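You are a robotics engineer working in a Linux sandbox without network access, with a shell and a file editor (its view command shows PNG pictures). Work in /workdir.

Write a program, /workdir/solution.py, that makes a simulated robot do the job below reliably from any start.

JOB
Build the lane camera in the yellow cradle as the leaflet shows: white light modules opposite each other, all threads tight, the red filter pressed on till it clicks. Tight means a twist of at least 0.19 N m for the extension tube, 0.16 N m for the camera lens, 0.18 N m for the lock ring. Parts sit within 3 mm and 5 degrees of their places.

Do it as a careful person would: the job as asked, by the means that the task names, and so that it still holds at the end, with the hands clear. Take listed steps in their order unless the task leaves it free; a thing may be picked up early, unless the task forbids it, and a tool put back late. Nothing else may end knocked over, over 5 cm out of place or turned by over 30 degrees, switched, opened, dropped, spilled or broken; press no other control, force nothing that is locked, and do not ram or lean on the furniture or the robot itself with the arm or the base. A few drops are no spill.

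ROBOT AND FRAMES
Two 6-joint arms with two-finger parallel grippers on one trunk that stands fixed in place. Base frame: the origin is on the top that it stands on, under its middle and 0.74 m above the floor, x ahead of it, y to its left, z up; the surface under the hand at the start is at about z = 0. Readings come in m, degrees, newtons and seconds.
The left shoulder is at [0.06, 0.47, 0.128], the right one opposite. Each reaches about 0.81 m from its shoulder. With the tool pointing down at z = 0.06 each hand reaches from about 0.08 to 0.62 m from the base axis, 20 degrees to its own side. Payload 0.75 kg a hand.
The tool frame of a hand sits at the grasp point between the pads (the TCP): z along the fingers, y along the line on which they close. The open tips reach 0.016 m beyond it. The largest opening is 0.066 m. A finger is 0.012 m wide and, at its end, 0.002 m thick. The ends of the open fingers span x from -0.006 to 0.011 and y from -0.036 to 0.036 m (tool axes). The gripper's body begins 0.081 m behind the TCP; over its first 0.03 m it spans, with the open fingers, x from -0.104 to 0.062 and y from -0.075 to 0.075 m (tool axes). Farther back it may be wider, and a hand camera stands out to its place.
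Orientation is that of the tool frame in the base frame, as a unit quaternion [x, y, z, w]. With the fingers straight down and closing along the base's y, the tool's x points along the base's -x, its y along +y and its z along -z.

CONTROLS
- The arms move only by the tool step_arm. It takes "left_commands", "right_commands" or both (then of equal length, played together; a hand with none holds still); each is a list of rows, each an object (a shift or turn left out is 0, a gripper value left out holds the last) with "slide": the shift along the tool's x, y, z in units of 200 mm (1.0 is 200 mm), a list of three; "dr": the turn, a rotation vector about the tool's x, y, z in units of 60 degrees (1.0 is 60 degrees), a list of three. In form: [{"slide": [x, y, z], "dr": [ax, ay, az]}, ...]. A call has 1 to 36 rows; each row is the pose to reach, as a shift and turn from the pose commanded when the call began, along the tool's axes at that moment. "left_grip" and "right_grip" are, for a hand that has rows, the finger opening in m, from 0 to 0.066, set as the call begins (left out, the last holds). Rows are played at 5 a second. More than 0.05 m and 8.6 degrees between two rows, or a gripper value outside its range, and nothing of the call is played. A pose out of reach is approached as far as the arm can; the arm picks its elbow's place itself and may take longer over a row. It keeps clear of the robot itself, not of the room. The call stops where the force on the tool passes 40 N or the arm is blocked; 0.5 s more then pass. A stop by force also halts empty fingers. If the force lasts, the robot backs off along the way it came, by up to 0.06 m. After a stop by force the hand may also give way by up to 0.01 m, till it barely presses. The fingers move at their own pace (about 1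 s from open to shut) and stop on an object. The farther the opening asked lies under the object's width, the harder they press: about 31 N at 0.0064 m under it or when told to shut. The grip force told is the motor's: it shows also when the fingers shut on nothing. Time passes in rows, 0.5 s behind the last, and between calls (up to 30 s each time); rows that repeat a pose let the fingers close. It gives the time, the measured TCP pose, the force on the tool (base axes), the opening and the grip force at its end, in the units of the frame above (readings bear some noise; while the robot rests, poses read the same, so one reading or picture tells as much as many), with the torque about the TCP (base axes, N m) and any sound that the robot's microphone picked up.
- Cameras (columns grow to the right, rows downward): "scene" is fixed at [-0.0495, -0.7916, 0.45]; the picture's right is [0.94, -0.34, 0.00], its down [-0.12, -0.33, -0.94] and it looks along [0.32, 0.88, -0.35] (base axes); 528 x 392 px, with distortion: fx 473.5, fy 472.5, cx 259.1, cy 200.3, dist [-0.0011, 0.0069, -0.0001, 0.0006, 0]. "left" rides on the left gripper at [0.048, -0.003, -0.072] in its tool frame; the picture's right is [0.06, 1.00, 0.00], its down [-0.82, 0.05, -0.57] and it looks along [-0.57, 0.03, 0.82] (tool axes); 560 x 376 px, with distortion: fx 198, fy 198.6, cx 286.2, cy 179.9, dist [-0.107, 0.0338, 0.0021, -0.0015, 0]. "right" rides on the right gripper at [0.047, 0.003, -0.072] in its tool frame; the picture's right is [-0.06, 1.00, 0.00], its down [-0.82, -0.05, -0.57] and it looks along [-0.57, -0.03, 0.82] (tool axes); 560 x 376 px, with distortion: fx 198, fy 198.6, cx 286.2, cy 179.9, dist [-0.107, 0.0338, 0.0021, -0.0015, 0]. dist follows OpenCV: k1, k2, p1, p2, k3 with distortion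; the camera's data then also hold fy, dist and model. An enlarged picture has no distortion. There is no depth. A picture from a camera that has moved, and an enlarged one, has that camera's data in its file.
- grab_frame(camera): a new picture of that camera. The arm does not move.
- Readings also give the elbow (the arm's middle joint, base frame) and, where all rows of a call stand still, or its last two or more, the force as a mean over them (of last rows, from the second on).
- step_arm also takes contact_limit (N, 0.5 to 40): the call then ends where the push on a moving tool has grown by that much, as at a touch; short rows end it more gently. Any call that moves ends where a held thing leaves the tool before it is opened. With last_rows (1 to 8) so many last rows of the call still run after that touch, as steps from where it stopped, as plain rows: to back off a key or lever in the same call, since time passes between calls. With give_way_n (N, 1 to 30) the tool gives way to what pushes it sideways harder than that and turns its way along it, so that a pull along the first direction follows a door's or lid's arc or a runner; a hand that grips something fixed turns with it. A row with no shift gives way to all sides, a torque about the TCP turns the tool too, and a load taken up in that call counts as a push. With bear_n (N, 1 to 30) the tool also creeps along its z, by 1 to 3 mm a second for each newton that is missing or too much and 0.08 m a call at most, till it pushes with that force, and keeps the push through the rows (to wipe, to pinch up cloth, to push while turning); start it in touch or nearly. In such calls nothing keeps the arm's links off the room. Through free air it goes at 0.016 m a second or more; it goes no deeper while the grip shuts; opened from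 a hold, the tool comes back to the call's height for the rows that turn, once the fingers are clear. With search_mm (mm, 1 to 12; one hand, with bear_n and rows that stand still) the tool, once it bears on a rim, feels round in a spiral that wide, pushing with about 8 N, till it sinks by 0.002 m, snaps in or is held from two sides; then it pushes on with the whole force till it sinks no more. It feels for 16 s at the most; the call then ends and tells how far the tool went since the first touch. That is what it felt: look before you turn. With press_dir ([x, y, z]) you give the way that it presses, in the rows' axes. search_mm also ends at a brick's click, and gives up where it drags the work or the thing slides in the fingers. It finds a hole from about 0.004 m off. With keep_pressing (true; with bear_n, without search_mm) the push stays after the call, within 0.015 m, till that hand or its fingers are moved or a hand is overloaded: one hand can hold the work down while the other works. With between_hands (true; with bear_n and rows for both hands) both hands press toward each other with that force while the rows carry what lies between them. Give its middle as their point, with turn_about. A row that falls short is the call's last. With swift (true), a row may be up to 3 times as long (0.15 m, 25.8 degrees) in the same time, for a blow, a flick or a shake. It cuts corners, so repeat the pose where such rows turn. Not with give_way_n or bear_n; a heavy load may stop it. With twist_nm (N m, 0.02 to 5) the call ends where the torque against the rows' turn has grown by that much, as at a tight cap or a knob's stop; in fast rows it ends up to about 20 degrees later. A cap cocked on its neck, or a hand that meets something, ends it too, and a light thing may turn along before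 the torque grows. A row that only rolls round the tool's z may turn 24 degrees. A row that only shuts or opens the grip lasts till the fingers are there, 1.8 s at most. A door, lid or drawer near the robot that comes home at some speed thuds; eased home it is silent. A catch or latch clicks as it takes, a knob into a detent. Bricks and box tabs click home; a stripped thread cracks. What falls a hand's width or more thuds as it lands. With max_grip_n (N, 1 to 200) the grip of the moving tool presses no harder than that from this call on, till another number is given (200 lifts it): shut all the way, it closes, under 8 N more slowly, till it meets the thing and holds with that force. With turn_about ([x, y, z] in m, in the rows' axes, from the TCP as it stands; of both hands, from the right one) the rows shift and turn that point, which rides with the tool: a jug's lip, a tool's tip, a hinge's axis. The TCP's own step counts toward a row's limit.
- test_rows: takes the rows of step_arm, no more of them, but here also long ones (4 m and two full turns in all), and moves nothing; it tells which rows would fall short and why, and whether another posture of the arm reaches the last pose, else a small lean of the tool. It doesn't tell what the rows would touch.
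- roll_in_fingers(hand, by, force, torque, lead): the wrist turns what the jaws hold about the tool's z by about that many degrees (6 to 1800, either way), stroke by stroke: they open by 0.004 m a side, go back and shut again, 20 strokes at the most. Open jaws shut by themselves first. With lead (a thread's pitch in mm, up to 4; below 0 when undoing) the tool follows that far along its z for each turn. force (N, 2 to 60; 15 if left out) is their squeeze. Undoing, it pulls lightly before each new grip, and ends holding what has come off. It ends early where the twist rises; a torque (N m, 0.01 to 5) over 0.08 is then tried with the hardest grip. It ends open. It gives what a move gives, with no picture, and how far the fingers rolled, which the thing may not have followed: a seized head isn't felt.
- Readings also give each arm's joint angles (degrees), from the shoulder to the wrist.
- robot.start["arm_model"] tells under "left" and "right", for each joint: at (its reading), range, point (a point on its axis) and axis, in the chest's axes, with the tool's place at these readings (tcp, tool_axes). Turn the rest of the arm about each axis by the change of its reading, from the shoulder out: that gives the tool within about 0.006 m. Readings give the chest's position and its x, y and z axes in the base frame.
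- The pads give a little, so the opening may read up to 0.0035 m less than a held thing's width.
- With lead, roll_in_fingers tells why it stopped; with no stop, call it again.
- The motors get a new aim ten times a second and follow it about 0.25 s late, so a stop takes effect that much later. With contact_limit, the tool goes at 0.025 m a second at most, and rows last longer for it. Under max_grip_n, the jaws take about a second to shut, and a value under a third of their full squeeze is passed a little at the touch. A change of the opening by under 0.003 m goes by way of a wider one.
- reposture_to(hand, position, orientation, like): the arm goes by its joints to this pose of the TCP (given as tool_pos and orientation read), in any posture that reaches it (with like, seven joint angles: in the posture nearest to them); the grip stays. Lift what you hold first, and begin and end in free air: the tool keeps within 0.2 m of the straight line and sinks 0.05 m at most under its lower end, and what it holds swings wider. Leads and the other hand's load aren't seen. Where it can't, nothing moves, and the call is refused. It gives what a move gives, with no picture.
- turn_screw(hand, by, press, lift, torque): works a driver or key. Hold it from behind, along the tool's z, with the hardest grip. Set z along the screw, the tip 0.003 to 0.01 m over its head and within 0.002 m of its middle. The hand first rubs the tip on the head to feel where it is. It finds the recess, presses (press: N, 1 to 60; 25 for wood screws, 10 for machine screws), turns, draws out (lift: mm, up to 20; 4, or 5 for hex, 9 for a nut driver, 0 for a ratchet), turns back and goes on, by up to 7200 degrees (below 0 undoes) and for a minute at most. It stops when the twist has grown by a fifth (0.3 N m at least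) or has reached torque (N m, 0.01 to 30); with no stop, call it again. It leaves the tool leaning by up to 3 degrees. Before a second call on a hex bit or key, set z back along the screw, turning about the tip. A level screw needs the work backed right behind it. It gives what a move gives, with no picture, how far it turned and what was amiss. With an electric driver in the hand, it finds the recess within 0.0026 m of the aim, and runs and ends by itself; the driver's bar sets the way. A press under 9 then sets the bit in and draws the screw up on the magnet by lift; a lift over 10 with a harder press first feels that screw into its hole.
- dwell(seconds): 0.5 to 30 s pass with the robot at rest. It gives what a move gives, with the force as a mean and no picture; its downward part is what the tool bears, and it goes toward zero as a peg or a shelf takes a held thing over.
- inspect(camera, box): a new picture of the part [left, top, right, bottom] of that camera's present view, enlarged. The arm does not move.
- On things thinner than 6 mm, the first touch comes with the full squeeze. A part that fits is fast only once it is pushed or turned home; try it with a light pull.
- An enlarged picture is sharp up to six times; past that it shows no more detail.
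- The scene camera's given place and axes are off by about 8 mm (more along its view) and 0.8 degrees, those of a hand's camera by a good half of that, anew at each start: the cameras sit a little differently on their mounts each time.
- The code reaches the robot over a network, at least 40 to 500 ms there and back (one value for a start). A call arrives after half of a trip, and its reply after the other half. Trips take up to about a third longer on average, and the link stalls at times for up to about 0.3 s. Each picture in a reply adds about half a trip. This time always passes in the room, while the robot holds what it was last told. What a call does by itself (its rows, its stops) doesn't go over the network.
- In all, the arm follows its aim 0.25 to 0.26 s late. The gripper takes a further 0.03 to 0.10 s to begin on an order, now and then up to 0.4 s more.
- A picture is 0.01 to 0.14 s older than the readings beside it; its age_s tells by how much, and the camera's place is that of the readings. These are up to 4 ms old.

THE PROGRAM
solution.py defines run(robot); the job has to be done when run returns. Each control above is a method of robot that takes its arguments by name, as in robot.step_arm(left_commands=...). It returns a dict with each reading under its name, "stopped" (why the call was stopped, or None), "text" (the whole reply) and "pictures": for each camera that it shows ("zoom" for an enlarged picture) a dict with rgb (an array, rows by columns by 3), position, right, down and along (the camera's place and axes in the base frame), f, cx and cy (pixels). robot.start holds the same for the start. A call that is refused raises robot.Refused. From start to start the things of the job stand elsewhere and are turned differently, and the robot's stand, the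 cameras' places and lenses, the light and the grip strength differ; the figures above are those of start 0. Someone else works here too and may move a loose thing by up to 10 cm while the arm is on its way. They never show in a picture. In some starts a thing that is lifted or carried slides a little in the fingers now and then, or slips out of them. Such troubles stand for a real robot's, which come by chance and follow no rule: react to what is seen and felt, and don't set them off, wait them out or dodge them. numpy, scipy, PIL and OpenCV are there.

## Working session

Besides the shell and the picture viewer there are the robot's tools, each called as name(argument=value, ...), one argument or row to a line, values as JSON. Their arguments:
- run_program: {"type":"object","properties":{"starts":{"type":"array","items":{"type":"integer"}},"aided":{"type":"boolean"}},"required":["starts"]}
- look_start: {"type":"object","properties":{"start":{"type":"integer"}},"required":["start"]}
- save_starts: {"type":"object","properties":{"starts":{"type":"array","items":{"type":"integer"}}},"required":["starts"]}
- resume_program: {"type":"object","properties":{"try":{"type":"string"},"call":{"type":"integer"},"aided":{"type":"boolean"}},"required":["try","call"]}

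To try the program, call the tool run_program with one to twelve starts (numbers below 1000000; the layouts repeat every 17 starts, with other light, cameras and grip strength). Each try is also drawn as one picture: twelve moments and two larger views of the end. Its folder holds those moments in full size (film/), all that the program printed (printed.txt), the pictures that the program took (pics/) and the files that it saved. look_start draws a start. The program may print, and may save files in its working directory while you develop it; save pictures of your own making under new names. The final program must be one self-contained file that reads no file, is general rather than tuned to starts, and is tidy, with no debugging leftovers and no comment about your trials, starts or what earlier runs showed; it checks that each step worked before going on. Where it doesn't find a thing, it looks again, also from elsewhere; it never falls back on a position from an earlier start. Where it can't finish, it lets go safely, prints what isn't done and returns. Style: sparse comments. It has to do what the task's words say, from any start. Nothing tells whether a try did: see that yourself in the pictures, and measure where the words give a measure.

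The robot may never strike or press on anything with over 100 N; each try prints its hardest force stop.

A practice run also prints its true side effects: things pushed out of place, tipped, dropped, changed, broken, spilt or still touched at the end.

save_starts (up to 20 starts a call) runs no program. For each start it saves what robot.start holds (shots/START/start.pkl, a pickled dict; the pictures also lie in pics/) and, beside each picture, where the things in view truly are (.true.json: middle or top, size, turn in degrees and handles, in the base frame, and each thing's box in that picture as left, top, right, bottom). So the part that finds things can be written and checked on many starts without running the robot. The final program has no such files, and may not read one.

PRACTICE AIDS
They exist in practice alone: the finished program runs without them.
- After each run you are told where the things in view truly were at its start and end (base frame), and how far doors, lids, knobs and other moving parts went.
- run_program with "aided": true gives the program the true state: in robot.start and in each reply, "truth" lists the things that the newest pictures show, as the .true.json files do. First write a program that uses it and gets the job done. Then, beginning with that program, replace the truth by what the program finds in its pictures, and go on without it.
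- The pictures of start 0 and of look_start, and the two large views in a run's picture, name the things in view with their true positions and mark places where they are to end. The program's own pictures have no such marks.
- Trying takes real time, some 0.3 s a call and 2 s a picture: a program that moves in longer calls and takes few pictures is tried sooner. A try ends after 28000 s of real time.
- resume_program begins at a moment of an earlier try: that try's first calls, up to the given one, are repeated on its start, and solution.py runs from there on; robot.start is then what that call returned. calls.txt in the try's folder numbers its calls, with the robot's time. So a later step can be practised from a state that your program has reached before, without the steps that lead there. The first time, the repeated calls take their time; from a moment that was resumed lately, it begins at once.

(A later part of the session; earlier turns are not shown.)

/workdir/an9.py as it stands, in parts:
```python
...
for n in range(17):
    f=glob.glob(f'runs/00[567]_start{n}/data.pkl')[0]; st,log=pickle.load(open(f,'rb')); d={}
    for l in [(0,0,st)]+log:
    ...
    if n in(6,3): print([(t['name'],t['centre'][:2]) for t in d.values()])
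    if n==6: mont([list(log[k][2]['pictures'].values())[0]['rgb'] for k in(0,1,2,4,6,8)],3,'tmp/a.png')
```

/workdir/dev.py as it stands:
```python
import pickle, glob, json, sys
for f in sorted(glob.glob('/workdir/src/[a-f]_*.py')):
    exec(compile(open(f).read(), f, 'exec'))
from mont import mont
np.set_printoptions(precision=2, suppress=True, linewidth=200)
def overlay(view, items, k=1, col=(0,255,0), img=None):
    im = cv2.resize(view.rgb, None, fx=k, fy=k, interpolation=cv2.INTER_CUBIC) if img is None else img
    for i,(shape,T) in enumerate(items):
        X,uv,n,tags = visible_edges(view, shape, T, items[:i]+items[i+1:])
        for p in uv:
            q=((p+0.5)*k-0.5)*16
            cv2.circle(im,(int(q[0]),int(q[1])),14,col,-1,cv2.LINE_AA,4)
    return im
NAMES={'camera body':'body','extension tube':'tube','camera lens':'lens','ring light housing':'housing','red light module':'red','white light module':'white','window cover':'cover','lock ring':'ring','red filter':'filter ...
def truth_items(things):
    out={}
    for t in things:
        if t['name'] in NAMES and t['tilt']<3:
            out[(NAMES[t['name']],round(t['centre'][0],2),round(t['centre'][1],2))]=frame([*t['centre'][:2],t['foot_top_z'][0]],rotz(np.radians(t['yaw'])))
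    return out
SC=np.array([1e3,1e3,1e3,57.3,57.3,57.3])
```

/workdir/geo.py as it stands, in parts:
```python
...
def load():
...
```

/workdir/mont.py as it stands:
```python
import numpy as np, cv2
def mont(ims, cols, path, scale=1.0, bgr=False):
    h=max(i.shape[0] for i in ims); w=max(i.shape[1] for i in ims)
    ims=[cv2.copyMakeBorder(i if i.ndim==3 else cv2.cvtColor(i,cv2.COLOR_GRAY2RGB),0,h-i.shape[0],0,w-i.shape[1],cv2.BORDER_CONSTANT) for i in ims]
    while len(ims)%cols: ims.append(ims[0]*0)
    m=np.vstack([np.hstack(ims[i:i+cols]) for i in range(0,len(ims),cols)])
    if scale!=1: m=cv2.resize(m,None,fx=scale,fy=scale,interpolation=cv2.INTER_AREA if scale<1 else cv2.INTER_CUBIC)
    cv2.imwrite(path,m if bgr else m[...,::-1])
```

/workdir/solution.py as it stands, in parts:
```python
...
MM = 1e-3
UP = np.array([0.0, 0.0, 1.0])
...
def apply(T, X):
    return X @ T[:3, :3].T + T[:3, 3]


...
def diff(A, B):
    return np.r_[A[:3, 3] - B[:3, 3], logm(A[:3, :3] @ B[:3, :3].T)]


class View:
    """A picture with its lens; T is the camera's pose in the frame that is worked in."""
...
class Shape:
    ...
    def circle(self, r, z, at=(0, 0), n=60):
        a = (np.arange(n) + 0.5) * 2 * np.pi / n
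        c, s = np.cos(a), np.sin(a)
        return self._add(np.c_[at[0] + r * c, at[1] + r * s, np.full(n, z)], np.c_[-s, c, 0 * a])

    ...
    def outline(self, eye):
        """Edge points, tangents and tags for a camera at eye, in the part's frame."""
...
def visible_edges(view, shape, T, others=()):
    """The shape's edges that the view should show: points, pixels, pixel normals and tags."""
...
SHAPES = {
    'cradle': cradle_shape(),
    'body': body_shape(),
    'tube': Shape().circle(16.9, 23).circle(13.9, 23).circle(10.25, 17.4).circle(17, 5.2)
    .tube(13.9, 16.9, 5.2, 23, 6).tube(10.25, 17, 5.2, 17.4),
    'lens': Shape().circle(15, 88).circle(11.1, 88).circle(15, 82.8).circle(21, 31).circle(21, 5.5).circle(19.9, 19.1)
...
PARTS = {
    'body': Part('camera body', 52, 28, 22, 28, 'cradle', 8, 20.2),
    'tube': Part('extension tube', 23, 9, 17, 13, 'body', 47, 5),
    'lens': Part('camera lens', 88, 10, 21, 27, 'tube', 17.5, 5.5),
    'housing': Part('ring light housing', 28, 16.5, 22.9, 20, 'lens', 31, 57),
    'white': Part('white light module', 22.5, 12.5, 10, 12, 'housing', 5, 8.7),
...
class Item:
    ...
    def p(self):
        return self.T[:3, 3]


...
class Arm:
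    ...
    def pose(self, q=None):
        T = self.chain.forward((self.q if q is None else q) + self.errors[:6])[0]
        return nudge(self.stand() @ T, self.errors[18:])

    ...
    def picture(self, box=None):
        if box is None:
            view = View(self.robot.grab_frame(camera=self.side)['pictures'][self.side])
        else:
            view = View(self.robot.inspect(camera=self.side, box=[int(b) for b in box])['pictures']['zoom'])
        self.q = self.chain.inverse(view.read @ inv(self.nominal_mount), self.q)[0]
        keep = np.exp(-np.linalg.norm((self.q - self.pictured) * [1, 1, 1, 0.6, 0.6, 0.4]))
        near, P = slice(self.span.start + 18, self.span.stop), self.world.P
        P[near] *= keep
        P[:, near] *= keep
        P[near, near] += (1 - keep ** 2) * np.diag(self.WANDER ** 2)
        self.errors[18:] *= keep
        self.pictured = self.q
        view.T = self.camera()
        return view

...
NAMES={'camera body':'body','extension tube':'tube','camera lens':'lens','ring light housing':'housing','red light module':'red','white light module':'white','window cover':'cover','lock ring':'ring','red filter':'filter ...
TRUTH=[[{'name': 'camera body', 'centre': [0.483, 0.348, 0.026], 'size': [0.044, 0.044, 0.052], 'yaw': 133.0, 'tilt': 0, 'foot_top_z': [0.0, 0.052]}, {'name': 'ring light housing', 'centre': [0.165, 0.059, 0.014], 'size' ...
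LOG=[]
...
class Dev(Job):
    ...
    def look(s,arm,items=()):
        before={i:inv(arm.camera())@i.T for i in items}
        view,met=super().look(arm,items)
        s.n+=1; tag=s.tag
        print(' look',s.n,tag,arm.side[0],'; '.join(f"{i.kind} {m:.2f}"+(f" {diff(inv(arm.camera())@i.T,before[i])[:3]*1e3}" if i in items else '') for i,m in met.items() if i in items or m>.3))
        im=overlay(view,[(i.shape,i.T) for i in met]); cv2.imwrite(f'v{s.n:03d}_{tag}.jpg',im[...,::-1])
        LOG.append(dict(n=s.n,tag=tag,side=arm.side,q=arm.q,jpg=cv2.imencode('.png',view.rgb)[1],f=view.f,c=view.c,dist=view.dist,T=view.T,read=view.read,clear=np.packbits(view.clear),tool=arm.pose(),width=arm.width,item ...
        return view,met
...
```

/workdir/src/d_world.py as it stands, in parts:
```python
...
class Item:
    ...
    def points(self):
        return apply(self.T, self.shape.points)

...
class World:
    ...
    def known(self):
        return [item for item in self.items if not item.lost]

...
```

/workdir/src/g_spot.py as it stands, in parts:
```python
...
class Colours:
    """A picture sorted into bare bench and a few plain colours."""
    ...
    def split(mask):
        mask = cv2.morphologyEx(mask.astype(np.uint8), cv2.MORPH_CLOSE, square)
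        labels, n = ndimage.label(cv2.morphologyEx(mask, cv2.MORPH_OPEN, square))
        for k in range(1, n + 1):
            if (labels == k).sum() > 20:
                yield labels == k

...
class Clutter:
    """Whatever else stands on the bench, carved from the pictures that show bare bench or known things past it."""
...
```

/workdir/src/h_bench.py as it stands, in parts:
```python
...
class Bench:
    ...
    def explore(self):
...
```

```bash
cd /workdir && cp dbg.py tmp/dbg_v1.py && cat > dbg.py <<'EOF'

import pickle, os, time
SC=np.array([1e3,1e3,1e3,57.3,57.3,57.3]); np.set_printoptions(precision=2,suppress=True,linewidth=200)
NAMES={'camera body':'body','extension tube':'tube','camera lens':'lens','ring light housing':'housing','red light module':'red','white light module':'white','window cover':'cover','lock ring':'ring','red filter':'filter','module holder':'module holder','optics holder':'optics holder'}
LOG=[]
def overlay(view, items):
    im=view.rgb.copy()
    for i,(shape,T) in enumerate(items):
        X,uv,n=visible_edges(view,shape,T,items[:i]+items[i+1:])
        for q in uv*16: cv2.circle(im,(int(q[0]),int(q[1])),10,(0,255,0),-1,cv2.LINE_AA,4)
    return im
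def pack(view): return dict(png=cv2.imencode('.png',view.rgb)[1],f=view.f,c=view.c,dist=view.dist,T=view.T.copy(),read=view.read,clear=np.packbits(view.clear))
class Spy:
    def __init__(s,robot): s.r=robot; s.start=robot.start; s.Refused=robot.Refused; s.truth={}; s.latest=[]; s.take(robot.start); s.pics=0
    def take(s,r):
        if r.get('truth'): s.latest=r['truth']
        for t in r.get('truth') or []: s.truth[(t['name'],round(t['centre'][0],3),round(t['centre'][1],3))]=t
        return r
    def __getattr__(s,k):
        def f(**kw):
            s.pics+=k in('inspect','grab_frame'); return s.take(getattr(s.r,k)(**kw))
        return f
_identify=identify; CUR={}
def identify(view,colours,known,outline,S,others,floor):
    t=time.process_time(); r=_identify(view,colours,known,outline,S,others,floor)
    LOG.append(dict(what='id',n=CUR['n'],view=pack(view),known=np.packbits(known),outline=outline,S=S,others=[([k for k in SHAPES if SHAPES[k] is sh][0],T) for sh,T in others],wood=CUR['wood'],r=r,truth=CUR['spy'].latest))
    print(f"   id {CUR['n']} at {outline.mean(0)[:2]*1e3} {np.linalg.norm(np.ptp(outline,axis=0))*1e3:.0f}: {r[1]} {r[0]:.2f} ({time.process_time()-t:.1f}s)")
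    return r
class DevBench:
    n=0; tag=''
    def __init__(s,robot):
        super().__init__(Spy(robot)); CUR['spy']=s.robot; CUR['n']=0
    def examine(s,arm,outline):
        s.n+=1; CUR['n']=s.n; CUR['wood']=s.wood[arm]; super().examine(arm,outline)
    def look(s,arm,items=()):
        before={i:i.T if i.holder is not arm else i.local for i in items}
        view,met=super().look(arm,items)
        s.n+=1; tag=s.tag
        print(' look',s.n,tag,arm.side[0],'; '.join(f"{i.kind} {m:.2f}"+(f" {diff(i.T if i.holder is not arm else i.local,before[i])[:3]*1e3}" if i in items else '') for i,m in met.items() if i in items or m>.3))
        im=overlay(view,[(i.shape,i.T) for i in met]); cv2.imwrite(f'v{s.n:03d}_{tag}.jpg',im[...,::-1])
        LOG.append(dict(what='look',n=s.n,tag=tag,side=arm.side,q=arm.q,view=pack(view),tool=arm.pose(),width=arm.width,items=[(s.world.items.index(i),i.kind,i.T,i.holder is arm,m) for i,m in met.items()],sizes=dict(s.world.sizes),truth=s.robot.latest))
        return view,met
    def against_truth(s):
        T=[t for t in s.robot.truth.values() if t['name'] in NAMES]; out=[]
        for i in s.world.items:
            if i.lost: out.append(f'{i.kind} LOST'); continue
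            c=apply(i.T,(PARTS[i.kind].height/2 if i.kind in PARTS else 5)*MM*UP)
            e=[c-t['centre'] for t in T if NAMES[t['name']]==i.kind]
            if e:
                e=min(e,key=np.linalg.norm)*1e3
                if np.linalg.norm(e)>3.5: out.append(f'{i.kind} off {e.round(1)}')
        print('CHECK',out,'pics',s.robot.pics,'cpu',round(time.process_time()))
    def draw_map(s):
        h=s.fixed[-1].height; im=cv2.applyColorMap((np.sqrt(h/.28)*255).astype(np.uint8),cv2.COLORMAP_JET); im[h==0]=255; im=cv2.resize(im,None,fx=3,fy=3,interpolation=cv2.INTER_NEAREST)
        for i in s.world.known():
            for p in((i.points()-Clutter.CORNER)/Clutter.CELL+.5)*3: cv2.circle(im,(int(p[1]),int(p[0])),0,(0,0,0))
        cv2.imwrite('map.png',im[::-1,::-1])
    def dump(s): pickle.dump((s.robot.start,LOG),open('data.pkl','wb'))
EOF
cat > mk.py <<'EOF'
import sys,glob
src=''.join(open(f).read() for f in sorted(glob.glob('src/[a-z]_*.py')))
if len(sys.argv)>1: src+=open('dbg.py').read()+open(sys.argv[1]).read()
open('solution.py','w').write(src); compile(src,'solution.py','exec')
EOF
cat > exp_survey.py <<'EOF'

class Dev(DevBench,Bench): pass
def run(robot):
    j=Dev(robot)
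    try:
        j.explore(); j.draw_map()
        pickle.dump(([(i.kind,i.T,i.lost) for i in j.world.items],j.fixed[-1].height),open('world.pkl','wb'))
    finally: j.dump()
    print({k:round(v*100,1) for k,v in j.world.sizes.items()}); j.against_truth()
EOF
sed -i 's/\[a-f\]_/[a-z]_/; s/X,uv,n,tags = /X,uv,n = /' dev.py
cat >> dev.py <<'EOF'

def unpack(d):
    rgb=cv2.imdecode(d['png'],1); R=d['T'][:3,:3]
    v=View(dict(rgb=rgb,f=d['f'][0],fy=d['f'][1],cx=d['c'][0],cy=d['c'][1],dist=d['dist'],position=d['T'][:3,3],right=R[:,0],down=R[:,1],along=R[:,2]))
    v.clear=np.unpackbits(d['clear'])[:v.h*v.w].reshape(v.h,v.w)>0
    return v
EOF
python3 mk.py exp_survey.py
```

```text
(no output)
```

run_program(
  starts=[0,6],
  aided=true,
)

```text
start 0: the program ran to its end; ended at 174 s after 58 calls; force stops 0; side effects: none; picture: runs/015_start0/film.png
truly, at the start (base frame, m): camera body middle [0.483, 0.348, 0.026], turned 133.0 degrees; ring light housing middle [0.165, 0.059, 0.014], turned 48.0 degrees; white light module middle [0.241, -0.155, 0.011], turned 133.0 degrees; red light module middle [0.349, -0.285, 0.015], turned 12.0 degrees; red light module middle [0.495, -0.248, 0.011], turned -52.0 degrees; white light module middle [0.427, -0.252, 0.011], turned 177.0 degrees; red light module middle [0.466, -0.293, 0.011], turned -37.0 degrees; window cover middle [0.364, -0.118, 0.008], turned -109.0 degrees; extension tube middle [0.276, 0.398, 0.012], turned -90.0 degrees; camera lens middle [0.414, 0.133, 0.044], turned 90.0 degrees; lock ring middle [0.139, 0.306, 0.007], turned -162.0 degrees; red filter middle [0.368, 0.388, 0.009], turned -73.0 degrees; leaflet middle [0.584, 0.04, 0.133], turned -91.0 degrees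; module holder middle [0.3, -0.26, 0.005], turned -90.0 degrees; optics holder middle [0.32, 0.28, 0.005], turned -90.0 degrees; brass datum pin middle [0.354, -0.436, 0.041], turned -90.0 degrees
truly, at the end (base frame, m): camera body middle [0.483, 0.348, 0.026], turned 133.0 degrees; ring light housing middle [0.165, 0.059, 0.014], turned 48.0 degrees; white light module middle [0.241, -0.155, 0.011], turned 133.0 degrees; red light module middle [0.349, -0.285, 0.015], turned 12.0 degrees; red light module middle [0.495, -0.248, 0.011], turned -52.0 degrees; white light module middle [0.427, -0.252, 0.011], turned 177.0 degrees; red light module middle [0.145, -0.22, 0.011], turned 122.0 degrees; red light module middle [0.466, -0.293, 0.011], turned -37.0 degrees; window cover middle [0.364, -0.118, 0.008], turned -109.0 degrees; extension tube middle [0.276, 0.398, 0.012], turned -90.0 degrees; camera lens middle [0.414, 0.133, 0.044], turned 90.0 degrees; lock ring middle [0.139, 0.306, 0.007], turned -162.0 degrees; red filter middle [0.368, 0.388, 0.009], turned -73.0 degrees; module holder middle [0.3, -0.26, 0.005], turned -90.0 degrees; optics holder middle [0.32, 0.28, 0.005], turned -90.0 degrees; brass datum pin middle [0.354, -0.436, 0.041], turned -90.0 degrees
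10  l cradle 0.89; housing 0.88; cover 0.65; lens 0.69
   id 11 at [ 456.88 -311.61] 59: red 0.78 (1.7s)
   id 11 at [ 456.88 -311.61] 59: red 0.73 (1.7s)
   id 12 at [ 131.91 -223.17] 52: red 0.76 (1.2s)
   id 12 at [ 131.91 -223.17] 52: red 0.74 (1.5s)
 look 13  l cradle 0.87; housing 0.80; lens 0.61
   id 14 at [321.68 284.98] 233: optics holder 0.90 (5.5s)
   id 14 at [321.68 284.98] 233: optics holder 0.89 (5.6s)
   id 15 at [495.56 346.2 ] 118: body 0.46 (3.1s)
   id 16 at [134.98 309.76] 69: None 0.66 (1.9s)
   id 17 at [ 498.08 -552.18] 47: None 0.24 (1.5s)
   id 18 at [368.78 380.58] 43: filter 0.84 (1.1s)
   id 18 at [368.78 380.58] 43: red 0.54 (1.1s)
 look 19  l optics holder 0.99; filter 0.68
   id 20 at [493.57 340.58] 121: body 0.74 (3.2s)
   id 20 at [493.57 340.58] 121: body 0.56 (2.3s)
   id 21 at [274.54 396.42] 55: tube 0.92 (1.5s)
 look 22  l cradle 0.93; housing 0.82; optics holder 0.98; cover 0.75; lens 0.61; body 0.57; white 0.71
   id 23 at [132.28 307.45] 68: ring 0.80 (1.9s)
   id 23 at [132.28 307.45] 68: filter 0.46 (2.0s)
 look 24  l cradle 0.83; housing 0.89; optics holder 0.97; cover 0.73; lens 0.70; ring 0.80; filter 0.82
 look 25  r cradle 0.86; housing 0.86; cover 0.80; lens 0.58; white 0.55
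 look 26  r cradle 0.84; housing 0.73; cover 0.80; lens 0.56; module holder 0.97; tube 0.49; white 0.47; red 0.64
 look 27  r cover 0.64; module holder 0.96; white 0.50; white 0.46; red 0.51; red 0.51; red 0.70; red 0.56
 look 28  r cover 0.53; module holder 0.98; tube 0.32; white 0.48; white 0.46; red 0.52; red 0.57
 look 29  r cradle 0.93; housing 0.84; cover 0.72; module holder 0.96; white 0.43; white 0.53; red 0.48; red 0.64; red 0.40; red 0.60
 look 30  r cradle 0.81; cover 0.83; lens 0.62; module holder 0.97; white 0.59; white 0.49; red 0.53; red 0.53
{'module holder': np.float64(-0.3), 'optics holder': np.float64(-0.4), 'cradle': np.float64(-0.3), 'body': np.float64(1.5), 'tube': np.float64(0.1), 'lens': np.float64(0.7), 'housing': np.float64(0.1), 'red': np.float64(1.1), 'white': np.float64(0.2), 'cover': np.float64(-0.4), 'ring': np.float64(0.3), 'filter': np.float64(0.4)}
CHECK ['module holder off [-7.6 -2.3 -0.2]', 'tube off [ -42.6 -642.2    4.8]', 'housing off [-5.2  1.5 -0.1]', 'white off [-6.5 -4.9  0.4]', 'white off [-6.2 -1.3  0.5]', 'red off [-8.1 -2.6  2.7]', 'red off [-4.9 -5.   0.4]', 'red off [-5.4 -3.6  1.6]', 'red off [-7.7 -1.3  0.5]', 'cover off [-5.6 -1.9 -1.1]', 'ring off [-3.8  3.2 -0.4]'] pics 36 cpu 101

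start 6: the program ran to its end; ended at 176 s after 59 calls; force stops 0; side effects: none; picture: runs/015_start6/film.png
truly, at the start (base frame, m): camera body middle [0.215, 0.107, 0.026], turned -89.0 degrees; ring light housing middle [0.112, 0.171, 0.014], turned 6.0 degrees; white light module middle [0.11, 0.055, 0.011], turned -51.0 degrees; red light module middle [0.452, 0.024, 0.011], turned -88.0 degrees; red light module middle [0.122, -0.095, 0.011], turned -124.0 degrees; white light module middle [0.216, 0.167, 0.011], turned 137.0 degrees; red light module middle [0.189, -0.123, 0.011], turned 97.0 degrees; red light module middle [0.268, 0.378, 0.011], turned 55.0 degrees; window cover middle [0.398, 0.122, 0.008], turned 94.0 degrees; extension tube middle [0.393, 0.459, 0.012], turned -108.0 degrees; camera lens middle [0.172, 0.284, 0.044], turned -97.0 degrees; lock ring middle [0.302, 0.173, 0.007], turned -91.0 degrees; red filter middle [0.239, 0.226, 0.009], turned 43.0 degrees; nest base middle [0.31, -0.5, 0.024], turned -90.0 degrees; leaflet middle [0.589, -0.5, 0.133], turned -90.0 degrees; steel nest pin middle [0.354, -0.294, 0.041], turned -90.0 degrees
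truly, at the end (base frame, m): camera body middle [0.215, 0.107, 0.026], turned -89.0 degrees; ring light housing middle [0.112, 0.171, 0.014], turned 6.0 degrees; white light module middle [0.11, 0.055, 0.011], turned -51.0 degrees; red light module middle [0.452, 0.024, 0.011], turned -88.0 degrees; red light module middle [0.122, -0.095, 0.011], turned -124.0 degrees; white light module middle [0.216, 0.167, 0.011], turned 137.0 degrees; red light module middle [0.189, -0.123, 0.011], turned 97.0 degrees; red light module middle [0.268, 0.378, 0.011], turned 55.0 degrees; window cover middle [0.398, 0.122, 0.008], turned 94.0 degrees; extension tube middle [0.393, 0.459, 0.012], turned -108.0 degrees; camera lens middle [0.172, 0.284, 0.044], turned -97.0 degrees; lock ring middle [0.302, 0.173, 0.007], turned -91.0 degrees; red filter middle [0.239, 0.226, 0.009], turned 43.0 degrees; steel nest pin middle [0.3, -0.24, 0.041], turned -90.0 degrees; brass datum pin middle [0.354, -0.186, 0.041], turned -90.0 degrees; steel nest pin middle [0.3, -0.186, 0.041], turned -90.0 degrees
.9s)
   id 7 at [450.37  10.87] 44: red 0.94 (1.0s)
   id 8 at [102.25  50.58] 36: white 0.80 (0.8s)
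   id 8 at [102.25  50.58] 36: white 0.66 (0.9s)
 look 9  l cover 0.78; module holder 0.99; ring 0.84; white 0.55; red 0.70
   id 10 at [105.35 173.2 ] 162: housing 0.68 (2.8s)
   id 10 at [105.35 173.2 ] 162: white 0.76 (2.6s)
   id 10 at [105.35 173.2 ] 162: white 0.70 (2.9s)
   id 11 at [272.53 229.62] 139: filter 0.78 (3.5s)
   id 11 at [272.53 229.62] 139: white 0.76 (3.5s)
   id 12 at [208.38  99.78] 88: body 0.60 (2.6s)
   id 13 at [ 181.37 -124.46] 47: red 0.86 (1.1s)
   id 13 at [ 181.37 -124.46] 47: red 0.91 (1.3s)
   id 14 at [210.45 166.09] 35: white 0.77 (1.0s)
 look 15  l housing 0.85; cover 0.63; module holder 0.93; body 0.70; ring 0.78; filter 0.62; white 0.95
   id 16 at [ 333.7  -235.46] 254: red 0.64 (6.2s)
   id 17 at [310.88 284.79] 157: cradle 0.88 (3.5s)
   id 17 at [310.88 284.79] 157: cradle 0.94 (3.6s)
   id 18 at [157.37 280.08] 90: lens 0.75 (3.4s)
   id 19 at [211.12 162.99] 35: white 0.81 (1.3s)
 look 20  l cradle 0.87; lens 0.74; ring 0.60; filter 0.67
   id 21 at [ 112.58 -105.79] 59: red 0.74 (2.2s)
   id 21 at [ 112.58 -105.79] 59: red 0.58 (2.2s)
   id 22 at [396.39 457.03] 54: tube 0.79 (1.0s)
   id 23 at [268.91 378.07] 36: red 0.92 (1.4s)
   id 23 at [268.91 378.07] 36: red 0.77 (1.3s)
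 look 24  l cradle 0.88; housing 0.77; cover 0.71; lens 0.74; module holder 0.98; body 0.74; ring 0.79; filter 0.79; red 0.97
 look 25  l cradle 0.80; housing 0.79; cover 0.83; lens 0.57; module holder 0.99; body 0.67; ring 0.74; filter 0.75; white 0.48; red 0.59; red 0.48
 look 26  r housing 0.67; cover 0.58; module holder 0.97; body 0.58; ring 0.58; filter 0.69; white 0.45; red 0.72; red 0.47; red 0.61
 look 27  r cover 0.52; module holder 0.99; body 0.52; red 0.50; red 0.52
 look 28  r module holder 0.94; red 0.56
 look 29  r tube 0.42
 look 30  r cover 0.75; module holder 0.98; body 0.72; ring 0.71; red 0.49; red 0.62
 look 31  r cover 0.68; module holder 0.98; tube 0.30; red 0.50; red 0.54; red 0.55
{'module holder': np.float64(-0.2), 'optics holder': np.float64(0.0), 'cradle': np.float64(-0.1), 'body': np.float64(1.3), 'tube': np.float64(0.0), 'lens': np.float64(0.3), 'housing': np.float64(0.1), 'red': np.float64(0.5), 'white': np.float64(0.1), 'cover': np.float64(-0.3), 'ring': np.float64(0.7), 'filter': np.float64(0.6)}
CHECK ['optics holder LOST', 'tube off [-161.4 -689.6    5.5]', 'white off [-36.8 112.6  -2. ]'] pics 37 cpu 93
```

```bash
cd /workdir && cat > an_id.py <<'EOF'
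exec(open('dev.py').read())
ims=[]
for f in sorted(glob.glob(sys.argv[1]+'/data.pkl')):
    st,log=pickle.load(open(f,'rb'))
    for l in log:
        if l['what']=='id' and l['r'][1] in sys.argv[2].split(','):
            v=unpack(l['view']); sc,k,_,T=l['r']; c=Colours(v,l['wood'])
            im=overlay(v,[(SHAPES[k],T)]); cv2.putText(im,f"{l['n']} {k} {sc:.2f}",(5,25),0,.9,(255,255,0),2); ims.append(im)
            m=v.rgb.copy(); m[c.bare]=(0,120,0); ims.append(m)
mont(ims[:16],4,'tmp/a.png',.6)
mont([cv2.imread(f) for f in sorted(glob.glob(sys.argv[1]+'/map.png'))],2,'tmp/b.png',bgr=True)
EOF
python3 an_id.py 'runs/015*' tube; grep -h "id " runs/015_start6/printed.txt | head -12;  grep -h "id " runs/015_start0/printed.txt | head -14
```

```text
   id 2 at [289.02 -14.06] 176: module holder 0.87 (3.6s)
   id 2 at [289.02 -14.06] 176: module holder 0.58 (3.8s)
   id 3 at [ 298.14 -169.28] 159: tube 0.73 (3.8s)
   id 3 at [ 298.14 -169.28] 159: None 0.34 (3.8s)
   id 4 at [390.85 111.38] 147: cover 0.85 (3.1s)
   id 4 at [390.85 111.38] 147: cover 0.94 (3.2s)
   id 5 at [213.24 103.48] 78: tube 0.67 (2.1s)
   id 6 at [307.19 155.98] 60: ring 0.69 (1.4s)
   id 6 at [307.19 155.98] 60: None 0.33 (1.5s)
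   id 7 at [450.37  10.87] 44: red 0.90 (0.9s)
   id 7 at [450.37  10.87] 44: red 0.94 (1.0s)
   id 8 at [102.25  50.58] 36: white 0.80 (0.8s)
   id 2 at [ 266.45 -271.67] 186: module holder 0.84 (3.8s)
   id 2 at [ 266.45 -271.67] 186: red 0.89 (4.0s)
   id 2 at [ 266.45 -271.67] 186: tube 0.71 (4.0s)
   id 2 at [ 266.45 -271.67] 186: module holder 0.44 (4.1s)
   id 3 at [142.55  56.56] 164: housing 0.57 (3.1s)
   id 3 at [142.55  56.56] 164: tube 0.38 (3.0s)
   id 4 at [288.83  36.35] 159: cradle 0.88 (3.3s)
   id 4 at [288.83  36.35] 159: cradle 0.94 (3.6s)
   id 5 at [ 341.85 -121.17] 148: cover 0.88 (3.4s)
   id 5 at [ 341.85 -121.17] 148: cover 0.88 (3.4s)
   id 6 at [ 421.57 -291.31] 109: white 0.87 (2.6s)
   id 6 at [ 421.57 -291.31] 109: white 0.72 (2.8s)
   id 7 at [415.7 124.6] 102: lens 0.78 (2.6s)
   id 8 at [ 471.53 -265.41] 56: red 0.87 (1.7s)
```

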